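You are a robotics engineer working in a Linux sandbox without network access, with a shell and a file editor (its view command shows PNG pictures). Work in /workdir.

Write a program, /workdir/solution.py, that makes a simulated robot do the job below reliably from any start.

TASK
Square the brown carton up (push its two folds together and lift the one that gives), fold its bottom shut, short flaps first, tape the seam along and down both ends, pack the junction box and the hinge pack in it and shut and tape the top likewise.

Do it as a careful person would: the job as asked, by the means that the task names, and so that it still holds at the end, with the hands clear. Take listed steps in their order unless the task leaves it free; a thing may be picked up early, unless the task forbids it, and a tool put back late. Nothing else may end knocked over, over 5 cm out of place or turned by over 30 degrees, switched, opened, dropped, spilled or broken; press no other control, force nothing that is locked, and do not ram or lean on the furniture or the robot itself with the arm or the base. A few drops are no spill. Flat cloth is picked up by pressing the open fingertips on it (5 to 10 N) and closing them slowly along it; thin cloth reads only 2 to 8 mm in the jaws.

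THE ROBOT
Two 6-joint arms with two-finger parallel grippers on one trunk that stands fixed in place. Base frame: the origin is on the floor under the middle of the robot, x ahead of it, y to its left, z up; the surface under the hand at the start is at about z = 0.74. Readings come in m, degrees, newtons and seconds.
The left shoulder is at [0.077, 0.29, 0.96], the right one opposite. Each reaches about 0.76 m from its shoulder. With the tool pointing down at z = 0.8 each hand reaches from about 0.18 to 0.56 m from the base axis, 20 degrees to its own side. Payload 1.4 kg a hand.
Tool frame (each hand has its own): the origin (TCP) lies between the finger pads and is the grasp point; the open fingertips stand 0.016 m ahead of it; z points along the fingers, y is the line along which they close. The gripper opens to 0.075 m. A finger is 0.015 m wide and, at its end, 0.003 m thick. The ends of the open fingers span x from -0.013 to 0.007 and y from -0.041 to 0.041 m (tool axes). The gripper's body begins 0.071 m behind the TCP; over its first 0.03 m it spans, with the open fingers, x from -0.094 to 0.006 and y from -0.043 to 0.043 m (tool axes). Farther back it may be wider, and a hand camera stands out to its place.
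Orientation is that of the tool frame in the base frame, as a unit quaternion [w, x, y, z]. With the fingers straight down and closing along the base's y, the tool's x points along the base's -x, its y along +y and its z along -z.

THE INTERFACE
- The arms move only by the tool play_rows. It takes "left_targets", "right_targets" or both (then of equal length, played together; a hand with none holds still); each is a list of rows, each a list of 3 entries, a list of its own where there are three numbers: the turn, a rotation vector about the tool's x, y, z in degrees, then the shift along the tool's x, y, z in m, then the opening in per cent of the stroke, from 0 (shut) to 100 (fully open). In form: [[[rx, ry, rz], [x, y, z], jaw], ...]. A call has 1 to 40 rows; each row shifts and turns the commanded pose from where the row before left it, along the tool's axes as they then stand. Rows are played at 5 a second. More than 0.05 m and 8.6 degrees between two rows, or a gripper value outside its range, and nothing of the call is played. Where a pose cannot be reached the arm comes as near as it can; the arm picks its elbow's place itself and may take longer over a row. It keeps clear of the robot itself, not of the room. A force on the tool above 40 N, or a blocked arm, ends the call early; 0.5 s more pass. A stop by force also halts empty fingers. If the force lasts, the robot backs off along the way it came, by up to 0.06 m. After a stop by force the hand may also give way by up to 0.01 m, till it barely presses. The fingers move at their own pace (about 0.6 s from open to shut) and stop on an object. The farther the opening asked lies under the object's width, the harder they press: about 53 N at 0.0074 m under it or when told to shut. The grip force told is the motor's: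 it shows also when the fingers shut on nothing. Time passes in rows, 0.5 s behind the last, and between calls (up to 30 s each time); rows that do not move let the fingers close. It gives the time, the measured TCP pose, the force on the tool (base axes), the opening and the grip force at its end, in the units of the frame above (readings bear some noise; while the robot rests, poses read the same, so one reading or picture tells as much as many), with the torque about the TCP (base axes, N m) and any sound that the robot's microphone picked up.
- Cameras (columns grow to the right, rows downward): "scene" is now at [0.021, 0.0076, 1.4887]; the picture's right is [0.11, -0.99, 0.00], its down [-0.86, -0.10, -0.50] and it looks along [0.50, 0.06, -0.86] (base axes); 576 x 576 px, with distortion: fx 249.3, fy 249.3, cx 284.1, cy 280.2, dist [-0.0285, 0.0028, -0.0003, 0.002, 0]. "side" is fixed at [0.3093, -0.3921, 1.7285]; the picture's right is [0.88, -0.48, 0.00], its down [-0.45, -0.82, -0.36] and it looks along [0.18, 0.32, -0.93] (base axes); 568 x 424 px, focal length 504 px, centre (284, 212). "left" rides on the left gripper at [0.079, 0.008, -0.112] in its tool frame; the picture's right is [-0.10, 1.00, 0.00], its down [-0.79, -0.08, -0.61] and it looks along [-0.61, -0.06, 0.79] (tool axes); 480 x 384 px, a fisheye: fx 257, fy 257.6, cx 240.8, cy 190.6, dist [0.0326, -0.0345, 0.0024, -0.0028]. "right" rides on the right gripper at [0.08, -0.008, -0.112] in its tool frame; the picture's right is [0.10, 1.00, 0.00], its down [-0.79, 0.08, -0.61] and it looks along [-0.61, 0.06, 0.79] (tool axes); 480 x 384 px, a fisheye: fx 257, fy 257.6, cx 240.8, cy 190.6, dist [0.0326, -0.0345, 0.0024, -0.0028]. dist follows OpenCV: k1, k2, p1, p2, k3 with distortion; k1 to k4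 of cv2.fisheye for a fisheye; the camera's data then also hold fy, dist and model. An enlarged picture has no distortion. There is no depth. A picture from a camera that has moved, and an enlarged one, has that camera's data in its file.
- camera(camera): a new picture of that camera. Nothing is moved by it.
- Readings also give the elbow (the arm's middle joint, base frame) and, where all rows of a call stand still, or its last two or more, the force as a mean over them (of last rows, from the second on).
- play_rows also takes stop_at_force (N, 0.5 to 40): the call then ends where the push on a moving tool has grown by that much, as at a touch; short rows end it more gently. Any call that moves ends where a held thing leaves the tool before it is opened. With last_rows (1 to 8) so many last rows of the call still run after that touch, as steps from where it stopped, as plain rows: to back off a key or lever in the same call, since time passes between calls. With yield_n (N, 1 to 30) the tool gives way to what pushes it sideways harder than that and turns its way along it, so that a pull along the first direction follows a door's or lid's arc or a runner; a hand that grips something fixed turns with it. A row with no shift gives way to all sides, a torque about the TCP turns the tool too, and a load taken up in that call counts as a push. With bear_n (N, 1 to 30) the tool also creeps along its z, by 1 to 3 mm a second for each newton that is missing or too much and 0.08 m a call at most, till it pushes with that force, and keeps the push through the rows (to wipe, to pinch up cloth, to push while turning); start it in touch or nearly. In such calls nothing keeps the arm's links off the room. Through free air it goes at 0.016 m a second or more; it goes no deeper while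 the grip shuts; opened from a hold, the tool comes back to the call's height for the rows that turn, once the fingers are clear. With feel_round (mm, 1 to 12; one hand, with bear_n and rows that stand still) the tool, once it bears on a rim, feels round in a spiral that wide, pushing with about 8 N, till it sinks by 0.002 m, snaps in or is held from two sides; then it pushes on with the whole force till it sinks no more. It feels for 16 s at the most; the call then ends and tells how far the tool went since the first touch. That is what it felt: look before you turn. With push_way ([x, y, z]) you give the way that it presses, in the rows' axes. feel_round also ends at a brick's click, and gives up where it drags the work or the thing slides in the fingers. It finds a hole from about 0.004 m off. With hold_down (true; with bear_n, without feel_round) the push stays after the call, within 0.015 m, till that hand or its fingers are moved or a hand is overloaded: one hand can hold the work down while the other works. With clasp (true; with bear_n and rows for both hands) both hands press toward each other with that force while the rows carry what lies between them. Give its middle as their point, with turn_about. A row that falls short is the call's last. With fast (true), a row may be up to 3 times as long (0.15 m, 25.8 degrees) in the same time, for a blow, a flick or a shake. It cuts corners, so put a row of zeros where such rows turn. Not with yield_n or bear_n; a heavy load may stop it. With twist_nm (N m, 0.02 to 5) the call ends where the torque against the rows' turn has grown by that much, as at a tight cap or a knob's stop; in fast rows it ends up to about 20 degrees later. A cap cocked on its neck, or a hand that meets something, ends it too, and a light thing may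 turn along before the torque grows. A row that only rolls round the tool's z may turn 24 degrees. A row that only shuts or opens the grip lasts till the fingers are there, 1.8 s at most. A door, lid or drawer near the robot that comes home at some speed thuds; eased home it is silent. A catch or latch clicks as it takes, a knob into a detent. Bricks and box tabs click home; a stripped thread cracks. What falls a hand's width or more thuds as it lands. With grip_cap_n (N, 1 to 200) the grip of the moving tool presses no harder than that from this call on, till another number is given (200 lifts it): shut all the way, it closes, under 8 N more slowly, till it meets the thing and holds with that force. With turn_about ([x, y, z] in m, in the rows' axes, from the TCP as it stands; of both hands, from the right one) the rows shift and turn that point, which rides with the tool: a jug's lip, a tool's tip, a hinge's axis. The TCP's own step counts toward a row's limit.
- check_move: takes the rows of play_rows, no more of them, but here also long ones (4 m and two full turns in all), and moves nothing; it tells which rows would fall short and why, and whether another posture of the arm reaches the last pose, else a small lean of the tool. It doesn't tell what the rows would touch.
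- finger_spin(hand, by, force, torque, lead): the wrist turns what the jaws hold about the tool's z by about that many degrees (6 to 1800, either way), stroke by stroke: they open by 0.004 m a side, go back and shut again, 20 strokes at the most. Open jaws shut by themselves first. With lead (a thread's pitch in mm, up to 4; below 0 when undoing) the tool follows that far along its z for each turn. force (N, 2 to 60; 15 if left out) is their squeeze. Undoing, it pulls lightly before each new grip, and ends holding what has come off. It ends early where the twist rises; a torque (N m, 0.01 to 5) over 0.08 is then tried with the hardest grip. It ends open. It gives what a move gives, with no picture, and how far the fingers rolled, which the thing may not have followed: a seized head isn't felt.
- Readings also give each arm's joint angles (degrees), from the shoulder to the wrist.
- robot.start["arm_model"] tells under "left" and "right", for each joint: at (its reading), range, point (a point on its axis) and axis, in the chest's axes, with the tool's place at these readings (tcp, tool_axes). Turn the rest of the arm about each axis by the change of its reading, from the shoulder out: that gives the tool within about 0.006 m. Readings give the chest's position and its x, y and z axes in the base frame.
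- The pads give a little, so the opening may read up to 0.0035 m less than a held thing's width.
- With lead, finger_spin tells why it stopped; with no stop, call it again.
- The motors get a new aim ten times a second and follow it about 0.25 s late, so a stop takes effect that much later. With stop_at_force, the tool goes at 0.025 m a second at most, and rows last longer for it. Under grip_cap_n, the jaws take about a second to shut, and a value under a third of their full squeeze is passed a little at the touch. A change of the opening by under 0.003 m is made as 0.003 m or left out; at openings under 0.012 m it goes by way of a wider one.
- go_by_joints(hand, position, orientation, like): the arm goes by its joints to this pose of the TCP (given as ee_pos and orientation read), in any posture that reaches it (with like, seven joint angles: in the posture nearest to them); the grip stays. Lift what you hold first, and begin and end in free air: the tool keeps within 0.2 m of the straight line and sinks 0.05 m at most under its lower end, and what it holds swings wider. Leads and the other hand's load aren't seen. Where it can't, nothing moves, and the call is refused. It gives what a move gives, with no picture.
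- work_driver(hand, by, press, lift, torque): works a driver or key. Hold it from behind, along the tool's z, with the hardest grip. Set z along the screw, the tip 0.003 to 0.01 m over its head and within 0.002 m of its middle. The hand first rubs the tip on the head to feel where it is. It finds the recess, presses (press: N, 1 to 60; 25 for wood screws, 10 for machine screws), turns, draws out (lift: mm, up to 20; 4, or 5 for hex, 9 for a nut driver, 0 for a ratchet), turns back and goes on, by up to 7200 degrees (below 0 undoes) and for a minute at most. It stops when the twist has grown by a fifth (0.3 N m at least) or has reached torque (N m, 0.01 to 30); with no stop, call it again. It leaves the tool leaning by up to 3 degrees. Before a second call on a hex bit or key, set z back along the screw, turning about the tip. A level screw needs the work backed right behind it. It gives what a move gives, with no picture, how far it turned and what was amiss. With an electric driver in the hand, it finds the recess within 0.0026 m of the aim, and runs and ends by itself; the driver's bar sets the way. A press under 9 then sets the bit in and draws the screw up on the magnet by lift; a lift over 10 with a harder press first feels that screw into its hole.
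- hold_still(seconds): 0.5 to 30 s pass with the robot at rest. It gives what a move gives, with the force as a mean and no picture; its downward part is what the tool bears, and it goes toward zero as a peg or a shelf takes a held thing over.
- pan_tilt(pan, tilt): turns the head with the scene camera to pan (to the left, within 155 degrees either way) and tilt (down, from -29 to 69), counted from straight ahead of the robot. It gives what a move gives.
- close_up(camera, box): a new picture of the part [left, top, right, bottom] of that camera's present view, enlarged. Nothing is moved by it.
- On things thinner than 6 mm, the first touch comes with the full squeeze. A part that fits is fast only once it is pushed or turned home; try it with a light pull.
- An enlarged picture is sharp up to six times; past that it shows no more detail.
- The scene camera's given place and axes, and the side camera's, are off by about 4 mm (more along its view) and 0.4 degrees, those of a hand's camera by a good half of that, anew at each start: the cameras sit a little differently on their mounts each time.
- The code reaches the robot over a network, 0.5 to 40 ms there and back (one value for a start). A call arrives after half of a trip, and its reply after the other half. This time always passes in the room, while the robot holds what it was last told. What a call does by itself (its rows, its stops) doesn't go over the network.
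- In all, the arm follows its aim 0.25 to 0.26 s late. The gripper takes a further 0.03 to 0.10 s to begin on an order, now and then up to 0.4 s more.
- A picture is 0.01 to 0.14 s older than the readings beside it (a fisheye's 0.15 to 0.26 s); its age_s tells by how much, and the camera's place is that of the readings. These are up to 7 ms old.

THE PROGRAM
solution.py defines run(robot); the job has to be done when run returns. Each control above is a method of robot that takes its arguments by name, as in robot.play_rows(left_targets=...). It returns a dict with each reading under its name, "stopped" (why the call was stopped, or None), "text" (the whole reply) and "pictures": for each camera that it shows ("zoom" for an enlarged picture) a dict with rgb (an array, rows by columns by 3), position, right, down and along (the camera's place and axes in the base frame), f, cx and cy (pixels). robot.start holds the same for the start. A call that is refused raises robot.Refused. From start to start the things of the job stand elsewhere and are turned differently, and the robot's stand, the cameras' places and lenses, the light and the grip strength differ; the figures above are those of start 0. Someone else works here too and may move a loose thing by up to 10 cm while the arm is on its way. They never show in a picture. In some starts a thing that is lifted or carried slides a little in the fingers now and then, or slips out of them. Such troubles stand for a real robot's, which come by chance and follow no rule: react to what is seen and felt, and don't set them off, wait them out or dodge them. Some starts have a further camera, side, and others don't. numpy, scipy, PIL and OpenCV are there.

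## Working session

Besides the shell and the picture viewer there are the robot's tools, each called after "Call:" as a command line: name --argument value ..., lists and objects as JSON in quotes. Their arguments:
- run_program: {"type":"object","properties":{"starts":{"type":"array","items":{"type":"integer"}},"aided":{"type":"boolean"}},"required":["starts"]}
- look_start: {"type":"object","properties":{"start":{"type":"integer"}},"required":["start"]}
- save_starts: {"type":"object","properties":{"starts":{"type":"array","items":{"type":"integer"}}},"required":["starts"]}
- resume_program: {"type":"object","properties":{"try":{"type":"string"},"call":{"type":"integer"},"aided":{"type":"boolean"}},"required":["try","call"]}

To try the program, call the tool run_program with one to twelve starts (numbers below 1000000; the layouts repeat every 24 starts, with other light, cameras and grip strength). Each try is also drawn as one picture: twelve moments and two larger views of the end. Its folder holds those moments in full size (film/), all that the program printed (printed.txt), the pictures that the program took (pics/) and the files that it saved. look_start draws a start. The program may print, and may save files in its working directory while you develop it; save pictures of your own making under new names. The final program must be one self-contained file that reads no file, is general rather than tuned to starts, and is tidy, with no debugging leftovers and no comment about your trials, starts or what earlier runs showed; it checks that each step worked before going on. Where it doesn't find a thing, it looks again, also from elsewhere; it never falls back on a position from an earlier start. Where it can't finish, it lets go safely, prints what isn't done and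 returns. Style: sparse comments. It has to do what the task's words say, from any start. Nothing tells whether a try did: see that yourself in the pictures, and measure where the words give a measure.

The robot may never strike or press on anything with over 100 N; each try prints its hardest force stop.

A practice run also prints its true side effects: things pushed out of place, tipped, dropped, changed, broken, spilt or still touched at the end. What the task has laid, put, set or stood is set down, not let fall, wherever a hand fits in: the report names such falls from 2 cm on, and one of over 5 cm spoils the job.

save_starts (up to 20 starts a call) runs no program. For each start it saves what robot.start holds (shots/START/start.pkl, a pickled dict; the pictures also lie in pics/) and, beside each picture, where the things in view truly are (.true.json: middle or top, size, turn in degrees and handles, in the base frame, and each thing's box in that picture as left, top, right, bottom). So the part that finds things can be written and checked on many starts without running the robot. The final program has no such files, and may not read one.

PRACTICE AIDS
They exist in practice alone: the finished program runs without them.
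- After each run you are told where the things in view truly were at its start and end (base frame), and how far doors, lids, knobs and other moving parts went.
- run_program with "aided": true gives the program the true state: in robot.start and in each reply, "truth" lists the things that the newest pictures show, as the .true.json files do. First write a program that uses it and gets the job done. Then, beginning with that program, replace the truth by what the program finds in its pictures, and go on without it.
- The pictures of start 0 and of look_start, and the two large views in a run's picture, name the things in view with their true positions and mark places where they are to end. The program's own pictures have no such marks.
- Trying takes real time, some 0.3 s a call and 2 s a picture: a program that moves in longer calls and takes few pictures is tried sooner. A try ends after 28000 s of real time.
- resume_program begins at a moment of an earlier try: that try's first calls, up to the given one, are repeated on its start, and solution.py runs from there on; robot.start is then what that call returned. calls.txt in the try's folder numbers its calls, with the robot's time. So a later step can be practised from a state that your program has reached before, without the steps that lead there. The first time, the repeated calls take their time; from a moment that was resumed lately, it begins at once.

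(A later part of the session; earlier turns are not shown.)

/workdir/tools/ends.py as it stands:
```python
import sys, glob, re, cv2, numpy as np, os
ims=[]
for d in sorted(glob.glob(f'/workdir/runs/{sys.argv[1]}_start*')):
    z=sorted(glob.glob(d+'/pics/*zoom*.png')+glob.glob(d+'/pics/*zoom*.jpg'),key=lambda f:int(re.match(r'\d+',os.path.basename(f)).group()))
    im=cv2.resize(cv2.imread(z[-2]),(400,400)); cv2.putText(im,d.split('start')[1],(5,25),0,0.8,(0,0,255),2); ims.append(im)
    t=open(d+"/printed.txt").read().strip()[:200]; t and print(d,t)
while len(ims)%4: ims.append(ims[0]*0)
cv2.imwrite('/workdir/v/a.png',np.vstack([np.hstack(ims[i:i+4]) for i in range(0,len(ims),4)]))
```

```bash
cd /workdir && python3 tools/final.py && cp -r src src_bak_163 && cp solution.py final_163.py && wc -l solution.py && diff final_157.py final_163.py
```

```text
1990 lines; (120, 143) (140, 40) (160, 0) (180, 0) semicolons []
undefined set()
unknown attrs set()
1989 solution.py
1544c1544
<         options = np.arange(0, 45, 4)
---
>         options = np.arange(0, 29, 4)  # tilted farther, the finger rides on the near flap
1611a1612
>         stretch = np.interp(np.linalg.norm(self.site[:2] - BASE["left"][:2]), (0.565, 0.6), (0, 1))
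1618c1619
<                 self.turn_to(self.site, -107, 1.6)
---
>                 self.turn_to(self.site, -107 + 5 * stretch, 1.6 - 0.5 * stretch)
```

Call:
run_program --starts '[228,229,230,231,232,233,234,235,236,237,238,239]'

```text
start 228: the program ran to its end; ended at 1089 s after 627 calls; force stops 0; side effects: none; picture: runs/163_start228/film.png
truly, at the start (base frame, m): junction box middle [0.508, 0.024, 0.762], turned -85.0 degrees; brown carton inside top [0.506, -0.158, 0.814], turned -120.0 degrees; hinge pack middle [0.652, 0.101, 0.758], turned 86.0 degrees; brown carton back bottom flap middle [0.4, -0.259, 0.751], turned to 0.0 degrees (shut 90.0, open 0.0); brown carton right bottom flap middle [0.389, -0.287, 0.745], turned to -0.0 degrees (shut 90.0, open 0.0); brown carton front bottom flap middle [0.47, -0.137, 0.742], turned to 0.0 degrees (shut 90.0, open 0.0); brown carton back wall middle [0.471, -0.299, 0.751], turned to 178.0 degrees (shut 90.0, open 0.0); brown carton left bottom flap middle [0.488, -0.113, 0.749], turned to 0.0 degrees (shut 90.0, open 0.0); brown carton left wall middle [0.555, -0.151, 0.749], turned to 2.0 degrees (shut 90.0, open 0.0); brown carton back top flap middle [0.542, -0.339, 0.751], turned to 0.0 degrees (shut 90.0, open 0.0); brown carton front top flap middle [0.611, -0.218, 0.742], turned to 0.0 degrees (shut 90.0, open 0.0); brown carton left top flap middle [0.623, -0.189, 0.749], turned to 0.0 degrees (shut 90.0, open 0.0); red tape gun middle [0.511, -0.5, 0.77], turned 1.0 degrees
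truly, at the end (base frame, m): brown carton middle [0.438, -0.012, 0.788], turned 65.0 degrees; junction box middle [0.451, -0.064, 0.769], turned 64.0 degrees; brown carton inside top [0.503, -0.043, 0.748], turned 65.0 degrees; hinge pack middle [0.522, -0.089, 0.765], turned -113.0 degrees
truly, parts that move: brown carton back bottom flap turns from 90 (shut) to 0 (open) degrees: 0 at the start, -25.6 to 90.4 on the way, 90 at the end; brown carton right bottom flap turns from 90 (shut) to 0 (open) degrees: -0 at the start, -0.1 to 153.3 on the way, 89.7 at the end; brown carton front bottom flap turns from 90 (shut) to 0 (open) degrees: 0 at the start, -0.1 to 90.3 on the way, 90 at the end; brown carton back wall turns from 90 (shut) to 0 (open) degrees: 178 at the start, 45 to 178 on the way, 91.5 at the end; brown carton left bottom flap turns from 90 (shut) to 0 (open) degrees: 0 at the start, 0 to 106.1 on the way, 89.7 at the end; brown carton left wall turns from 90 (shut) to 0 (open) degrees: 2 at the start, 2 to 135 on the way, 88.5 at the end; brown carton back top flap turns from 90 (shut) to 0 (open) degrees: 0 at the start, -11.5 to 90.4 on the way, 90.3 at the end; brown carton front top flap turns from 90 (shut) to 0 (open) degrees: 0 at the start, -4.6 to 90.4 on the way, 90.3 at the end

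start 229: the program ran to its end; ended at 1065 s after 616 calls; force stops 0; side effects: none; picture: runs/163_start229/film.png
truly, at the start (base frame, m): brown carton middle [0.513, -0.072, 0.75], turned -68.0 degrees; junction box middle [0.408, 0.182, 0.769], turned -131.0 degrees; brown carton inside top [0.476, -0.087, 0.821], turned -68.0 degrees; hinge pack middle [0.588, 0.184, 0.765], turned -113.0 degrees; brown carton left bottom flap middle [0.43, -0.073, 0.756], turned to 0.0 degrees (shut 90.0, open 0.0); brown carton front bottom flap middle [0.437, -0.102, 0.75], turned to 0.0 degrees (shut 90.0, open 0.0); brown carton back bottom flap middle [0.489, -0.232, 0.758], turned to 0.0 degrees (shut 90.0, open 0.0); brown carton left wall middle [0.502, -0.044, 0.756], turned to 2.0 degrees (shut 90.0, open 0.0); brown carton back wall middle [0.565, -0.202, 0.758], turned to 178.0 degrees (shut 90.0, open 0.0); brown carton left top flap middle [0.573, -0.015, 0.756], turned to 0.0 degrees (shut 90.0, open 0.0); brown carton front top flap middle [0.588, -0.041, 0.75], turned to 0.0 degrees (shut 90.0, open 0.0); brown carton back top flap middle [0.64, -0.171, 0.758], turned to 0.0 degrees (shut 90.0, open 0.0); red tape gun middle [0.524, -0.426, 0.777], turned -8.0 degrees
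truly, at the end (base frame, m): brown carton middle [0.388, -0.01, 0.795], turned 72.0 degrees; junction box middle [0.41, -0.055, 0.776], turned -108.0 degrees; brown carton inside top [0.456, -0.032, 0.756], turned 72.0 degrees; hinge pack middle [0.485, -0.077, 0.772], turned 75.0 degrees
truly, parts that move: brown carton left bottom flap turns from 90 (shut) to 0 (open) degrees: 0 at the start, 0 to 104.6 on the way, 89.7 at the end; brown carton front bottom flap turns from 90 (shut) to 0 (open) degrees: 0 at the start, 0 to 90.3 on the way, 90 at the end; brown carton back bottom flap turns from 90 (shut) to 0 (open) degrees: 0 at the start, -41.3 to 90.4 on the way, 90 at the end; brown carton left wall turns from 90 (shut) to 0 (open) degrees: 2 at the start, 2 to 135 on the way, 87.4 at the end; brown carton back wall turns from 90 (shut) to 0 (open) degrees: 178 at the start, 45 to 178 on the way, 92.6 at the end; brown carton left top flap turns from 90 (shut) to 0 (open) degrees: 0 at the start, -2.7 to 105.2 on the way, 90 at the end; brown carton front top flap turns from 90 (shut) to 0 (open) degrees: 0 at the start, -5.4 to 90.4 on the way, 90.3 at the end; brown carton back top flap turns from 90 (shut) to 0 (open) degrees: 0 at the start, -2.1 to 90.3 on the way, 90.3 at the end

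start 230: the program ran to its end; ended at 1049 s after 614 calls; force stops 0; side effects: none; picture: runs/163_start230/film.png
truly, at the start (base frame, m): brown carton middle [0.482, -0.132, 0.748], turned -112.0 degrees; junction box middle [0.366, 0.198, 0.767], turned -108.0 degrees; brown carton inside top [0.445, -0.116, 0.82], turned -112.0 degrees; hinge pack middle [0.49, 0.199, 0.763], turned 26.0 degrees; brown carton back bottom flap middle [0.353, -0.23, 0.757], turned to 0.0 degrees (shut 90.0, open 0.0); brown carton front bottom flap middle [0.407, -0.1, 0.748], turned to 0.0 degrees (shut 90.0, open 0.0); brown carton right bottom flap middle [0.345, -0.259, 0.75], turned to -0.0 degrees (shut 90.0, open 0.0); brown carton left bottom flap middle [0.422, -0.074, 0.754], turned to 0.0 degrees (shut 90.0, open 0.0); brown carton back wall middle [0.428, -0.261, 0.757], turned to 178.0 degrees (shut 90.0, open 0.0); brown carton left wall middle [0.493, -0.104, 0.754], turned to 2.0 degrees (shut 90.0, open 0.0); brown carton back top flap middle [0.504, -0.292, 0.757], turned to 0.0 degrees (shut 90.0, open 0.0); brown carton front top flap middle [0.557, -0.163, 0.748], turned to 0.0 degrees (shut 90.0, open 0.0); brown carton left top flap middle [0.565, -0.133, 0.754], turned to 0.0 degrees (shut 90.0, open 0.0)
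truly, at the end (base frame, m): brown carton middle [0.377, -0.028, 0.794], turned 64.0 degrees; junction box middle [0.395, -0.072, 0.774], turned 62.0 degrees; brown carton inside top [0.442, -0.06, 0.754], turned 64.0 degrees; hinge pack middle [0.461, -0.111, 0.77], turned 69.0 degrees
truly, parts that move: brown carton back bottom flap turns from 90 (shut) to 0 (open) degrees: 0 at the start, -32 to 90.4 on the way, 90 at the end; brown carton front bottom flap turns from 90 (shut) to 0 (open) degrees: 0 at the start, -0.3 to 90.4 on the way, 90 at the end; brown carton right bottom flap turns from 90 (shut) to 0 (open) degrees: -0 at the start, -0 to 153.6 on the way, 89.7 at the end; brown carton left bottom flap turns from 90 (shut) to 0 (open) degrees: 0 at the start, 0 to 102.3 on the way, 89.7 at the end; brown carton back wall turns from 90 (shut) to 0 (open) degrees: 178 at the start, 45 to 178 on the way, 91.1 at the end; brown carton left wall turns from 90 (shut) to 0 (open) degrees: 2 at the start, 2 to 135 on the way, 88.9 at the end; brown carton back top flap turns from 90 (shut) to 0 (open) degrees: 0 at the start, -3.3 to 90.3 on the way, 90.3 at the end; brown carton front top flap turns from 90 (shut) to 0 (open) degrees: 0 at the start, -4.6 to 90.4 on the way, 90.3 at the end

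start 231: the program ran to its end; ended at 1083 s after 622 calls; force stops 0; side effects: none; picture: runs/163_start231/film.png
truly, at the start (base frame, m): brown carton middle [0.457, -0.243, 0.737], turned -87.0 degrees; junction box middle [0.48, 0.024, 0.756], turned 64.0 degrees; brown carton inside top [0.417, -0.245, 0.808], turned -87.0 degrees; hinge pack middle [0.594, 0.037, 0.752], turned 145.0 degrees; brown carton left bottom flap middle [0.378, -0.217, 0.743], turned to 0.0 degrees (shut 90.0, open 0.0); brown carton front bottom flap middle [0.376, -0.248, 0.737], turned to 0.0 degrees (shut 90.0, open 0.0); brown carton left wall middle [0.455, -0.213, 0.743], turned to 2.0 degrees (shut 90.0, open 0.0); brown carton back bottom flap middle [0.384, -0.387, 0.746], turned to 0.0 degrees (shut 90.0, open 0.0); brown carton back wall middle [0.465, -0.382, 0.746], turned to 178.0 degrees (shut 90.0, open 0.0); brown carton left top flap middle [0.532, -0.208, 0.743], turned to 0.0 degrees (shut 90.0, open 0.0); brown carton front top flap middle [0.538, -0.238, 0.737], turned to 0.0 degrees (shut 90.0, open 0.0); brown carton back top flap middle [0.546, -0.378, 0.746], turned to 0.0 degrees (shut 90.0, open 0.0); red tape gun middle [0.436, -0.6, 0.764], turned -13.0 degrees
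truly, at the end (base frame, m): brown carton middle [0.394, -0.022, 0.782], turned 80.0 degrees; junction box middle [0.423, -0.05, 0.763], turned -105.0 degrees; brown carton inside top [0.465, -0.034, 0.743], turned 80.0 degrees; hinge pack middle [0.497, -0.084, 0.759], turned -99.0 degrees; red tape gun middle [0.44, -0.613, 0.764], turned -14.0 degrees
truly, parts that move: brown carton left bottom flap turns from 90 (shut) to 0 (open) degrees: 0 at the start, 0 to 103.1 on the way, 89.7 at the end; brown carton front bottom flap turns from 90 (shut) to 0 (open) degrees: 0 at the start, -0.2 to 90.3 on the way, 90 at the end; brown carton left wall turns from 90 (shut) to 0 (open) degrees: 2 at the start, 2 to 135 on the way, 89 at the end; brown carton back bottom flap turns from 90 (shut) to 0 (open) degrees: 0 at the start, -30.9 to 90.4 on the way, 90 at the end; brown carton back wall turns from 90 (shut) to 0 (open) degrees: 178 at the start, 45 to 178 on the way, 91 at the end; brown carton left top flap turns from 90 (shut) to 0 (open) degrees: 0 at the start, -3.9 to 107.9 on the way, 90 at the end; brown carton front top flap turns from 90 (shut) to 0 (open) degrees: 0 at the start, -5.9 to 90.4 on the way, 90.3 at the end; brown carton back top flap turns from 90 (shut) to 0 (open) degrees: 0 at the start, -4.1 to 90.3 on the way, 90.3 at the end

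start 232: the program ran to its end; ended at 750 s after 422 calls; force stops 0; side effects: none; picture: runs/163_start232/film.png
truly, at the start (base frame, m): brown carton middle [0.519, -0.291, 0.733], turned -68.0 degrees; junction box middle [0.544, -0.055, 0.752], turned 119.0 degrees; brown carton inside top [0.482, -0.306, 0.805], turned -68.0 degrees; hinge pack middle [0.698, -0.039, 0.748], turned 114.0 degrees; brown carton left bottom flap middle [0.436, -0.292, 0.739], turned to 0.0 degrees (shut 90.0, open 0.0); brown carton front bottom flap middle [0.444, -0.322, 0.733], turned to 0.0 degrees (shut 90.0, open 0.0); brown carton left wall middle [0.508, -0.263, 0.739], turned to 2.0 degrees (shut 90.0, open 0.0); brown carton back bottom flap middle [0.496, -0.451, 0.742], turned to 0.0 degrees (shut 90.0, open 0.0); brown carton left top flap middle [0.58, -0.234, 0.739], turned to 0.0 degrees (shut 90.0, open 0.0); brown carton front top flap middle [0.595, -0.261, 0.733], turned to 0.0 degrees (shut 90.0, open 0.0); brown carton back wall middle [0.571, -0.421, 0.742], turned to 178.0 degrees (shut 90.0, open 0.0)
truly, at the end (base frame, m): brown carton middle [0.56, 0.02, 0.779], turned -42.0 degrees; junction box middle [0.187, -0.051, 0.073], turned 87.0 degrees; brown carton inside top [0.513, -0.034, 0.739], turned -42.0 degrees; hinge pack middle [0.473, -0.044, 0.755], turned 141.0 degrees
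truly, parts that move: brown carton left bottom flap turns from 90 (shut) to 0 (open) degrees: 0 at the start, 0 to 100.6 on the way, 89.8 at the end; brown carton front bottom flap turns from 90 (shut) to 0 (open) degrees: 0 at the start, -0.3 to 90.3 on the way, 90.2 at the end; brown carton left wall turns from 90 (shut) to 0 (open) degrees: 2 at the start, 2 to 135 on the way, 89.5 at the end; brown carton back bottom flap turns from 90 (shut) to 0 (open) degrees: 0 at the start, -39.2 to 90.4 on the way, 90.2 at the end; brown carton left top flap turns from 90 (shut) to 0 (open) degrees: 0 at the start, -2.3 to 7.7 on the way, -1.5 at the end; brown carton front top flap turns from 90 (shut) to 0 (open) degrees: 0 at the start, -0.2 to 4.5 on the way, 1.1 at the end; brown carton back wall turns from 90 (shut) to 0 (open) degrees: 178 at the start, 45 to 178 on the way, 90.5 at the end; brown carton back top flap turns from 90 (shut) to 0 (open) degrees: 0 at the start, -3 to 1.7 on the way, -1.5 at the end
Stopped because the junction box is not to be seen. Not done: pack the goods, shut and tape the top.

start 233: the program ran to its end; ended at 1026 s after 602 calls; force stops 0; side effects: none; picture: runs/163_start233/film.png
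truly, at the start (base frame, m): brown carton middle [0.496, -0.148, 0.75], turned -88.0 degrees; junction box middle [0.432, 0.146, 0.77], turned 65.0 degrees; brown carton inside top [0.456, -0.15, 0.822], turned -88.0 degrees; hinge pack middle [0.571, 0.169, 0.766], turned 31.0 degrees; brown carton back bottom flap middle [0.419, -0.291, 0.759], turned to 0.0 degrees (shut 90.0, open 0.0); brown carton front bottom flap middle [0.414, -0.151, 0.75], turned to 0.0 degrees (shut 90.0, open 0.0); brown carton left bottom flap middle [0.417, -0.121, 0.757], turned to 0.0 degrees (shut 90.0, open 0.0); brown carton back wall middle [0.5, -0.288, 0.759], turned to 178.0 degrees (shut 90.0, open 0.0); brown carton left wall middle [0.495, -0.118, 0.757], turned to 2.0 degrees (shut 90.0, open 0.0); brown carton back top flap middle [0.581, -0.286, 0.759], turned to 0.0 degrees (shut 90.0, open 0.0); brown carton front top flap middle [0.577, -0.146, 0.75], turned to 0.0 degrees (shut 90.0, open 0.0); brown carton left top flap middle [0.572, -0.116, 0.757], turned to 0.0 degrees (shut 90.0, open 0.0); red tape gun middle [0.497, -0.504, 0.778], turned 24.0 degrees; leaflet middle [0.714, -0.131, 0.881], turned -85.0 degrees
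truly, at the end (base frame, m): brown carton middle [0.357, -0.021, 0.796], turned 64.0 degrees; junction box middle [0.373, -0.066, 0.777], turned -117.0 degrees; brown carton inside top [0.421, -0.052, 0.756], turned 64.0 degrees; hinge pack middle [0.439, -0.104, 0.773], turned 66.0 degrees
truly, parts that move: brown carton back bottom flap turns from 90 (shut) to 0 (open) degrees: 0 at the start, -47.3 to 90.4 on the way, 90 at the end; brown carton front bottom flap turns from 90 (shut) to 0 (open) degrees: 0 at the start, -0.2 to 90.4 on the way, 90 at the end; brown carton left bottom flap turns from 90 (shut) to 0 (open) degrees: 0 at the start, 0 to 93.2 on the way, 89.7 at the end; brown carton back wall turns from 90 (shut) to 0 (open) degrees: 178 at the start, 45 to 178 on the way, 90.8 at the end; brown carton left wall turns from 90 (shut) to 0 (open) degrees: 2 at the start, 2 to 135 on the way, 89.2 at the end; brown carton back top flap turns from 90 (shut) to 0 (open) degrees: 0 at the start, -13.3 to 90.4 on the way, 90.3 at the end; brown carton front top flap turns from 90 (shut) to 0 (open) degrees: 0 at the start, -5.2 to 90.4 on the way, 90.3 at the end; brown carton left top flap turns from 90 (shut) to 0 (open) degrees: 0 at the start, -1.6 to 102.5 on the way, 90 at the end

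start 234: the program ran to its end; ended at 1118 s after 649 calls; force stops 0; side effects: none; picture: runs/163_start234/film.png
truly, at the start (base frame, m): brown carton middle [0.486, -0.175, 0.736], turned -71.0 degrees; junction box middle [0.468, 0.012, 0.755], turned 3.0 degrees; brown carton inside top [0.449, -0.188, 0.808], turned -71.0 degrees; hinge pack middle [0.617, 0.016, 0.751], turned 113.0 degrees; brown carton front bottom flap middle [0.409, -0.201, 0.736], turned to 0.0 degrees (shut 90.0, open 0.0); brown carton left bottom flap middle [0.403, -0.171, 0.742], turned to 0.0 degrees (shut 90.0, open 0.0); brown carton back bottom flap middle [0.454, -0.333, 0.745], turned to 0.0 degrees (shut 90.0, open 0.0); brown carton left wall middle [0.476, -0.146, 0.742], turned to 2.0 degrees (shut 90.0, open 0.0); brown carton back wall middle [0.531, -0.307, 0.745], turned to 178.0 degrees (shut 90.0, open 0.0); brown carton left top flap middle [0.55, -0.121, 0.742], turned to 0.0 degrees (shut 90.0, open 0.0); brown carton front top flap middle [0.563, -0.148, 0.736], turned to 0.0 degrees (shut 90.0, open 0.0); brown carton back top flap middle [0.608, -0.281, 0.745], turned to 0.0 degrees (shut 90.0, open 0.0); red tape gun middle [0.453, -0.563, 0.763], turned 1.0 degrees; leaflet middle [0.794, -0.279, 0.867], turned -95.0 degrees
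truly, at the end (base frame, m): brown carton middle [0.406, -0.011, 0.781], turned 63.0 degrees; junction box middle [0.419, -0.059, 0.762], turned 62.0 degrees; brown carton inside top [0.47, -0.043, 0.742], turned 63.0 degrees; hinge pack middle [0.489, -0.096, 0.758], turned -121.0 degrees
truly, parts that move: brown carton front bottom flap turns from 90 (shut) to 0 (open) degrees: 0 at the start, -0.1 to 90.3 on the way, 90 at the end; brown carton left bottom flap turns from 90 (shut) to 0 (open) degrees: 0 at the start, 0 to 103.2 on the way, 89.7 at the end; brown carton back bottom flap turns from 90 (shut) to 0 (open) degrees: 0 at the start, -34.1 to 90.4 on the way, 90 at the end; brown carton left wall turns from 90 (shut) to 0 (open) degrees: 2 at the start, 2 to 135 on the way, 88.3 at the end; brown carton back wall turns from 90 (shut) to 0 (open) degrees: 178 at the start, 45 to 178 on the way, 91.7 at the end; brown carton left top flap turns from 90 (shut) to 0 (open) degrees: 0 at the start, -2.3 to 101.9 on the way, 90 at the end; brown carton front top flap turns from 90 (shut) to 0 (open) degrees: 0 at the start, -3.2 to 90.4 on the way, 90.3 at the end; brown carton back top flap turns from 90 (shut) to 0 (open) degrees: 0 at the start, -2.4 to 90.4 on the way, 90.3 at the end

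start 235: the program ran to its end; ended at 1053 s after 607 calls; force stops 0; side effects: none; picture: runs/163_start235/film.png
truly, at the start (base frame, m): brown carton middle [0.398, -0.022, 0.744], turned -95.0 degrees; junction box middle [0.356, 0.209, 0.763], turned -91.0 degrees; brown carton inside top [0.359, -0.019, 0.816], turned -95.0 degrees; hinge pack middle [0.478, 0.175, 0.759], turned 53.0 degrees; brown carton back bottom flap middle [0.306, -0.155, 0.753], turned to 0.0 degrees (shut 90.0, open 0.0); brown carton back wall middle [0.387, -0.162, 0.753], turned to 178.0 degrees (shut 90.0, open 0.0); brown carton front bottom flap middle [0.317, -0.016, 0.744], turned to 0.0 degrees (shut 90.0, open 0.0); brown carton left bottom flap middle [0.323, 0.014, 0.751], turned to 0.0 degrees (shut 90.0, open 0.0); brown carton left wall middle [0.401, 0.008, 0.751], turned to 2.0 degrees (shut 90.0, open 0.0); brown carton back top flap middle [0.468, -0.168, 0.753], turned to 0.0 degrees (shut 90.0, open 0.0); brown carton front top flap middle [0.479, -0.029, 0.744], turned to 0.0 degrees (shut 90.0, open 0.0); brown carton left top flap middle [0.478, 0.002, 0.751], turned to 0.0 degrees (shut 90.0, open 0.0); red tape gun middle [0.489, -0.459, 0.771], turned 30.0 degrees
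truly, at the end (base frame, m): brown carton middle [0.414, -0.005, 0.79], turned 63.0 degrees; junction box middle [0.426, -0.052, 0.771], turned 63.0 degrees; brown carton inside top [0.478, -0.038, 0.75], turned 63.0 degrees; hinge pack middle [0.492, -0.096, 0.767], turned 65.0 degrees
truly, parts that move: brown carton back bottom flap turns from 90 (shut) to 0 (open) degrees: 0 at the start, -40.9 to 90.3 on the way, 90 at the end; brown carton back wall turns from 90 (shut) to 0 (open) degrees: 178 at the start, 45 to 178 on the way, 92.8 at the end; brown carton front bottom flap turns from 90 (shut) to 0 (open) degrees: 0 at the start, 0 to 90.3 on the way, 90 at the end; brown carton left bottom flap turns from 90 (shut) to 0 (open) degrees: 0 at the start, 0 to 103.2 on the way, 89.7 at the end; brown carton left wall turns from 90 (shut) to 0 (open) degrees: 2 at the start, 2 to 135 on the way, 87.2 at the end; brown carton back top flap turns from 90 (shut) to 0 (open) degrees: 0 at the start, -23.6 to 90.3 on the way, 90.3 at the end; brown carton front top flap turns from 90 (shut) to 0 (open) degrees: 0 at the start, -4.4 to 90.4 on the way, 90.3 at the end; brown carton left top flap turns from 90 (shut) to 0 (open) degrees: 0 at the start, -2.4 to 107.4 on the way, 90 at the end

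start 236: the program ran to its end; ended at 1109 s after 641 calls; force stops 0; side effects: none; picture: runs/163_start236/film.png
truly, at the start (base frame, m): junction box middle [0.504, 0.087, 0.757], turned 63.0 degrees; brown carton inside top [0.514, -0.112, 0.809], turned -121.0 degrees; hinge pack middle [0.679, 0.094, 0.753], turned -127.0 degrees; brown carton back bottom flap middle [0.407, -0.211, 0.746], turned to 0.0 degrees (shut 90.0, open 0.0); brown carton right bottom flap middle [0.395, -0.239, 0.74], turned to -0.0 degrees (shut 90.0, open 0.0); brown carton front bottom flap middle [0.478, -0.091, 0.737], turned to 0.0 degrees (shut 90.0, open 0.0); brown carton back wall middle [0.477, -0.252, 0.746], turned to 178.0 degrees (shut 90.0, open 0.0); brown carton left bottom flap middle [0.496, -0.067, 0.744], turned to 0.0 degrees (shut 90.0, open 0.0); brown carton left wall middle [0.563, -0.106, 0.744], turned to 2.0 degrees (shut 90.0, open 0.0); brown carton back top flap middle [0.547, -0.294, 0.746], turned to 0.0 degrees (shut 90.0, open 0.0); brown carton front top flap middle [0.618, -0.173, 0.737], turned to 0.0 degrees (shut 90.0, open 0.0); brown carton left top flap middle [0.63, -0.145, 0.744], turned to 0.0 degrees (shut 90.0, open 0.0); red tape gun middle [0.451, -0.544, 0.765], turned -14.0 degrees
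truly, at the end (base frame, m): brown carton middle [0.403, -0.021, 0.783], turned 70.0 degrees; junction box middle [0.422, -0.069, 0.764], turned -111.0 degrees; brown carton inside top [0.47, -0.046, 0.743], turned 70.0 degrees; hinge pack middle [0.498, -0.095, 0.76], turned -109.0 degrees; red tape gun middle [0.462, -0.56, 0.765], turned -14.0 degrees
truly, parts that move: brown carton back bottom flap turns from 90 (shut) to 0 (open) degrees: 0 at the start, -36.1 to 90.4 on the way, 90 at the end; brown carton right bottom flap turns from 90 (shut) to 0 (open) degrees: -0 at the start, -0 to 152.8 on the way, 89.7 at the end; brown carton front bottom flap turns from 90 (shut) to 0 (open) degrees: 0 at the start, 0 to 90.4 on the way, 90 at the end; brown carton back wall turns from 90 (shut) to 0 (open) degrees: 178 at the start, 45 to 178 on the way, 91.2 at the end; brown carton left bottom flap turns from 90 (shut) to 0 (open) degrees: 0 at the start, 0 to 101.1 on the way, 89.7 at the end; brown carton left wall turns from 90 (shut) to 0 (open) degrees: 2 at the start, 2 to 135 on the way, 88.8 at the end; brown carton back top flap turns from 90 (shut) to 0 (open) degrees: 0 at the start, -2.3 to 90.3 on the way, 90.3 at the end; brown carton front top flap turns from 90 (shut) to 0 (open) degrees: 0 at the start, -1.3 to 90.4 on the way, 90.3 at the end

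start 237: the program ran to its end; ended at 1167 s after 684 calls; force stops 0; side effects: none; picture: runs/163_start237/film.png
truly, at the start (base frame, m): brown carton middle [0.468, -0.126, 0.732], turned -122.0 degrees; junction box middle [0.389, 0.088, 0.752], turned 1.0 degrees; brown carton inside top [0.434, -0.105, 0.804], turned -122.0 degrees; hinge pack middle [0.529, 0.103, 0.748], turned 95.0 degrees; brown carton right wall middle [0.377, -0.27, 0.735], turned to 2.0 degrees (shut 90.0, open 0.0); brown carton right bottom flap middle [0.312, -0.229, 0.735], turned to -0.0 degrees (shut 90.0, open 0.0); red tape gun middle [0.495, -0.563, 0.76], turned -24.0 degrees; brown carton back wall middle [0.393, -0.244, 0.741], turned to 178.0 degrees (shut 90.0, open 0.0); brown carton back top flap middle [0.462, -0.287, 0.741], turned to 0.0 degrees (shut 90.0, open 0.0); brown carton back bottom flap middle [0.324, -0.201, 0.741], turned to 0.0 degrees (shut 90.0, open 0.0)
truly, at the end (base frame, m): brown carton middle [0.38, -0.001, 0.778], turned 65.0 degrees; junction box middle [0.396, -0.047, 0.759], turned 63.0 degrees; brown carton inside top [0.445, -0.032, 0.738], turned 65.0 degrees; hinge pack middle [0.467, -0.078, 0.755], turned -114.0 degrees
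truly, parts that move: brown carton right wall turns from 90 (shut) to 0 (open) degrees: 2 at the start, 2 to 135 on the way, 89.7 at the end; brown carton right bottom flap turns from 90 (shut) to 0 (open) degrees: -0 at the start, -0 to 152.7 on the way, 89.7 at the end; brown carton back wall turns from 90 (shut) to 0 (open) degrees: 178 at the start, 45 to 178 on the way, 90.3 at the end; brown carton back top flap turns from 90 (shut) to 0 (open) degrees: 0 at the start, -15.8 to 90.4 on the way, 90.3 at the end; brown carton back bottom flap turns from 90 (shut) to 0 (open) degrees: 0 at the start, -33.7 to 90.4 on the way, 90 at the end; brown carton front top flap turns from 90 (shut) to 0 (open) degrees: 0 at the start, -3.2 to 90.4 on the way, 90.3 at the end; brown carton left bottom flap turns from 90 (shut) to 0 (open) degrees: 0 at the start, 0 to 99.4 on the way, 89.7 at the end; brown carton left top flap turns from 90 (shut) to 0 (open) degrees: 0 at the start, -1.5 to 99.4 on the way, 90 at the end

start 238: the program ran to its end; ended at 1140 s after 640 calls; force stops 0; side effects: none; picture: runs/163_start238/film.png
truly, at the start (base frame, m): brown carton middle [0.41, -0.393, 0.732], turned -38.0 degrees; junction box middle [0.461, -0.071, 0.751], turned 28.0 degrees; brown carton inside top [0.386, -0.424, 0.804], turned -38.0 degrees; hinge pack middle [0.595, -0.082, 0.747], turned -123.0 degrees; brown carton left bottom flap middle [0.339, -0.435, 0.738], turned to 0.0 degrees (shut 90.0, open 0.0); brown carton front bottom flap middle [0.361, -0.457, 0.732], turned to 0.0 degrees (shut 90.0, open 0.0); brown carton left wall middle [0.387, -0.374, 0.738], turned to 2.0 degrees (shut 90.0, open 0.0); brown carton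 left top flap middle [0.434, -0.313, 0.738], turned to 0.0 degrees (shut 90.0, open 0.0); brown carton front top flap middle [0.46, -0.328, 0.732], turned to 0.0 degrees (shut 90.0, open 0.0); brown carton back bottom flap middle [0.471, -0.543, 0.741], turned to 0.0 degrees (shut 90.0, open 0.0); brown carton back wall middle [0.521, -0.478, 0.741], turned to 178.0 degrees (shut 90.0, open 0.0); brown carton back top flap middle [0.571, -0.414, 0.741], turned to 0.0 degrees (shut 90.0, open 0.0); brown carton right top flap middle [0.592, -0.436, 0.734], turned to -0.0 degrees (shut 90.0, open 0.0); red tape gun middle [0.4, -0.721, 0.759], turned 1.0 degrees
truly, at the end (base frame, m): brown carton middle [0.386, -0.032, 0.778], turned 80.0 degrees; junction box middle [0.418, -0.057, 0.758], turned 79.0 degrees; brown carton inside top [0.456, -0.045, 0.738], turned 80.0 degrees; hinge pack middle [0.484, -0.1, 0.754], turned 81.0 degrees
truly, parts that move: brown carton left bottom flap turns from 90 (shut) to 0 (open) degrees: 0 at the start, 0 to 106.3 on the way, 89.7 at the end; brown carton front bottom flap turns from 90 (shut) to 0 (open) degrees: 0 at the start, -0.1 to 90.4 on the way, 90 at the end; brown carton left wall turns from 90 (shut) to 0 (open) degrees: 2 at the start, 2 to 135 on the way, 88.8 at the end; brown carton left top flap turns from 90 (shut) to 0 (open) degrees: 0 at the start, -3.9 to 107.2 on the way, 90 at the end; brown carton front top flap turns from 90 (shut) to 0 (open) degrees: 0 at the start, -6.5 to 90.4 on the way, 90.3 at the end; brown carton back bottom flap turns from 90 (shut) to 0 (open) degrees: 0 at the start, -40.9 to 90.4 on the way, 90 at the end; brown carton back wall turns from 90 (shut) to 0 (open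) degrees: 178 at the start, 45 to 178 on the way, 91.2 at the end; brown carton back top flap turns from 90 (shut) to 0 (open) degrees: 0 at the start, -1.8 to 90.3 on the way, 90.3 at the end

start 239: the program ran to its end; ended at 1107 s after 642 calls; force stops 0; side effects: none; picture: runs/163_start239/film.png
truly, at the start (base frame, m): brown carton middle [0.444, -0.166, 0.74], turned -75.0 degrees; junction box middle [0.509, 0.003, 0.759], turned -160.0 degrees; brown carton inside top [0.405, -0.176, 0.812], turned -75.0 degrees; hinge pack middle [0.618, -0.035, 0.755], turned -118.0 degrees; brown carton left bottom flap middle [0.361, -0.157, 0.747], turned to 0.0 degrees (shut 90.0, open 0.0); brown carton front bottom flap middle [0.365, -0.187, 0.74], turned to 0.0 degrees (shut 90.0, open 0.0); brown carton back bottom flap middle [0.401, -0.322, 0.749], turned to 0.0 degrees (shut 90.0, open 0.0); brown carton left wall middle [0.436, -0.137, 0.747], turned to 2.0 degrees (shut 90.0, open 0.0); brown carton back wall middle [0.479, -0.301, 0.749], turned to 178.0 degrees (shut 90.0, open 0.0); brown carton left top flap middle [0.511, -0.117, 0.747], turned to 0.0 degrees (shut 90.0, open 0.0); brown carton front top flap middle [0.522, -0.145, 0.74], turned to 0.0 degrees (shut 90.0, open 0.0); brown carton back top flap middle [0.558, -0.281, 0.749], turned to 0.0 degrees (shut 90.0, open 0.0)
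truly, at the end (base frame, m): brown carton middle [0.419, -0.015, 0.786], turned 62.0 degrees; junction box middle [0.438, -0.047, 0.766], turned -119.0 degrees; brown carton inside top [0.482, -0.049, 0.746], turned 62.0 degrees; hinge pack middle [0.496, -0.1, 0.763], turned 64.0 degrees; red tape gun middle [0.368, -0.667, 0.767], turned 8.0 degrees
truly, parts that move: brown carton left bottom flap turns from 90 (shut) to 0 (open) degrees: 0 at the start, 0 to 101.3 on the way, 89.7 at the end; brown carton front bottom flap turns from 90 (shut) to 0 (open) degrees: 0 at the start, 0 to 90.4 on the way, 90 at the end; brown carton back bottom flap turns from 90 (shut) to 0 (open) degrees: 0 at the start, -38.1 to 90.4 on the way, 90 at the end; brown carton left wall turns from 90 (shut) to 0 (open) degrees: 2 at the start, 2 to 135 on the way, 87.2 at the end; brown carton back wall turns from 90 (shut) to 0 (open) degrees: 178 at the start, 45 to 178 on the way, 92.8 at the end; brown carton left top flap turns from 90 (shut) to 0 (open) degrees: 0 at the start, -3.2 to 104.9 on the way, 90 at the end; brown carton front top flap turns from 90 (shut) to 0 (open) degrees: 0 at the start, -8 to 90.4 on the way, 90.3 at the end; brown carton back top flap turns from 90 (shut) to 0 (open) degrees: 0 at the start, -14.3 to 90.4 on the way, 90.3 at the end
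```

```bash
cd /workdir && python3 tools/ends.py 163; for d in runs/163_start*; do echo $d $(grep -c go_by_joints $d/calls.txt); done; tail -40 runs/163_start232/calls.txt | cut -c1-220; ls runs/163_start232 runs/163_start232/pics | tail -40
```

```text
/workdir/runs/163_start232 Stopped because the junction box is not to be seen. Not done: pack the goods, shut and tape the top.
runs/163_start228 0
runs/163_start229 0
runs/163_start230 0
runs/163_start231 0
runs/163_start232 0
runs/163_start233 0
runs/163_start234 2
runs/163_start235 0
runs/163_start236 0
runs/163_start237 4
runs/163_start238 0
runs/163_start239 0
383 680.3 s close_up
384 680.8 s close_up
385 682.4 s play_rows
386 682.4 s close_up
387 682.9 s close_up
388 688.2 s play_rows
389 688.2 s camera
390 688.9 s play_rows
391 690.5 s play_rows
392 691.2 s play_rows
393 692.7 s play_rows
394 694.8 s play_rows
395 699.9 s play_rows
396 699.9 s camera
397 706.5 s play_rows
398 706.5 s close_up
399 707.0 s close_up
400 708.7 s play_rows
401 708.7 s close_up
402 709.2 s close_up
403 709.9 s close_up
404 714.9 s play_rows
405 714.9 s close_up
406 719.7 s play_rows
407 722.8 s play_rows
408 725.7 s play_rows
409 727.0 s play_rows
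410 730.1 s play_rows
411 730.2 s close_up
412 734.4 s play_rows
413 734.4 s close_up
414 735.1 s close_up
415 735.8 s close_up
416 736.3 s close_up
417 737.7 s play_rows
418 739.2 s play_rows
419 739.9 s play_rows
420 741.4 s play_rows
421 745.7 s play_rows
422 749.6 s play_rows
414_zoom.json
414_zoom.png
417_left.json
417_left.png
428_left.json
428_left.png
430_zoom.json
430_zoom.png
431_zoom.json
431_zoom.png
433_zoom.json
433_zoom.png
434_zoom.json
434_zoom.png
437_left.json
437_left.png
444_left.json
444_left.png
446_zoom.json
446_zoom.png
447_zoom.json
447_zoom.png
449_zoom.json
449_zoom.png
450_zoom.json
450_zoom.png
451_zoom.json
451_zoom.png
453_zoom.json
453_zoom.png
460_zoom.json
460_zoom.png
462_zoom.json
462_zoom.png
463_zoom.json
463_zoom.png
464_zoom.json
464_zoom.png
465_zoom.json
465_zoom.png
```

View /workdir/runs/163_start232/film.png

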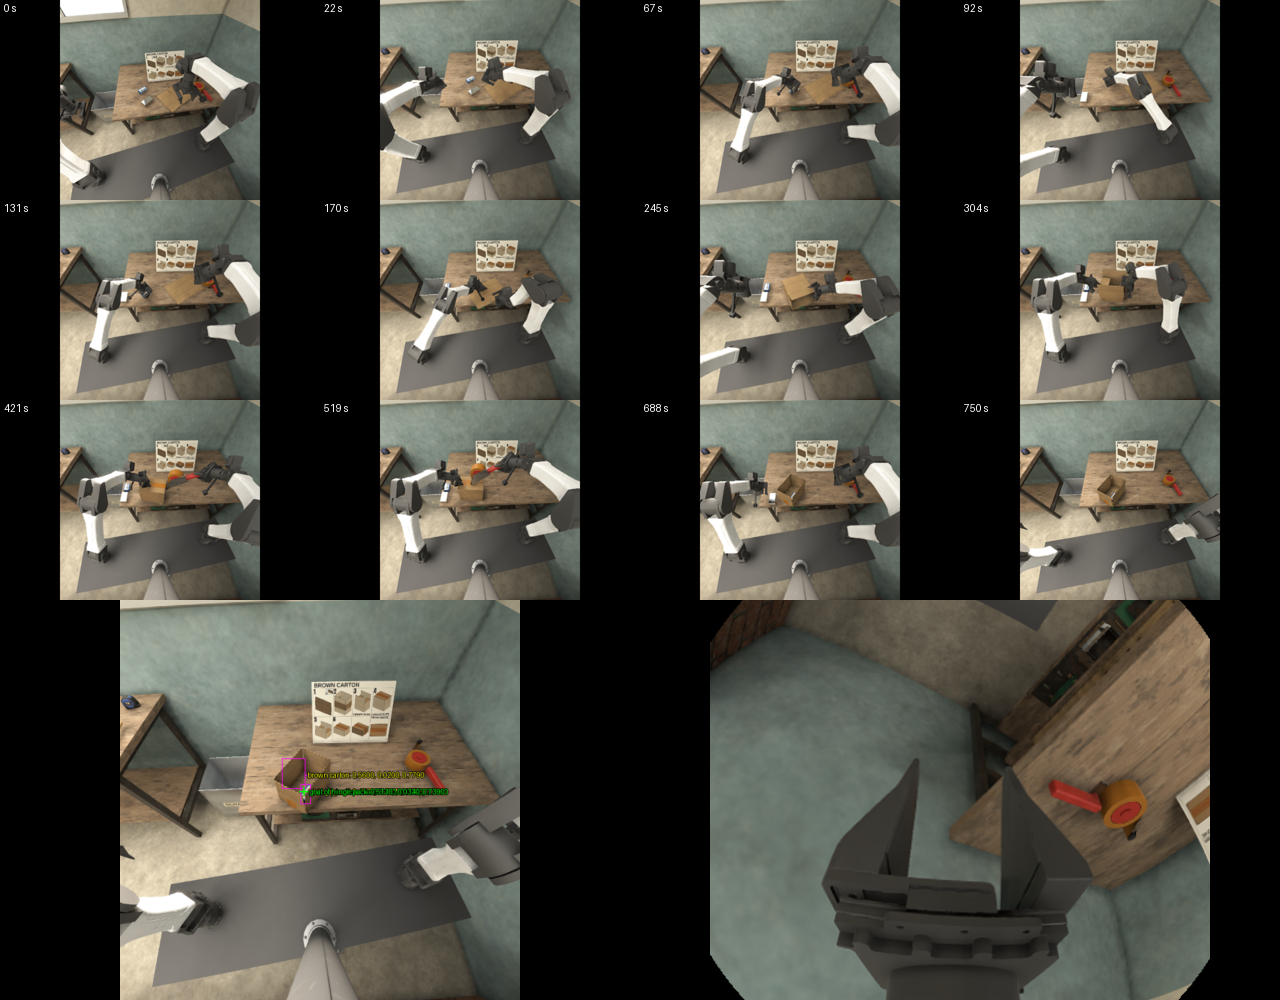

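```bash
cd /workdir && ls runs/163_start232; python3 - <<'E'
from PIL import Image
d='/workdir/runs/163_start232/pics/'
n=['431_zoom','433_zoom','434_zoom','437_left','444_left','446_zoom']
W=Image.new('RGB',(480*3,400*2))
for i,k in enumerate(n):
    im=Image.open(d+k+'.png'); im.thumbnail((480,400)); W.paste(im,((i%3)*480,(i//3)*400))
W.save('/workdir/v/b.png')
E
ls src; grep -n "def " src/*.py | grep -i -E "fill|pick|grasp|carry|take|shift|clear|put" 
```

```text
calls.txt
film
film.png
pics
printed.txt
solution.py
bot.py
box.py
dev.py
eye.py
goods.py
job.py
kin.py
main.py
move.py
plan.py
shut.py
square.py
tape.py
turn.py
work.py
src/goods.py:51:    def grasp(self, P, half, ways, solids):
src/goods.py:61:    def carry(self, name, ways, snug=ORIGIN):
src/kin.py:62:def shifted(T, d):
src/plan.py:57:def clearance(side, T, solids, opening, cargo):
src/square.py:74:    def take_flap(self, height, depth):
src/tape.py:26:    def take_gun(self):
src/tape.py:186:    def shift_gun(self, G, back):
src/tape.py:219:    def carry_gun(self, T):
src/work.py:26:    def fill(self):
```

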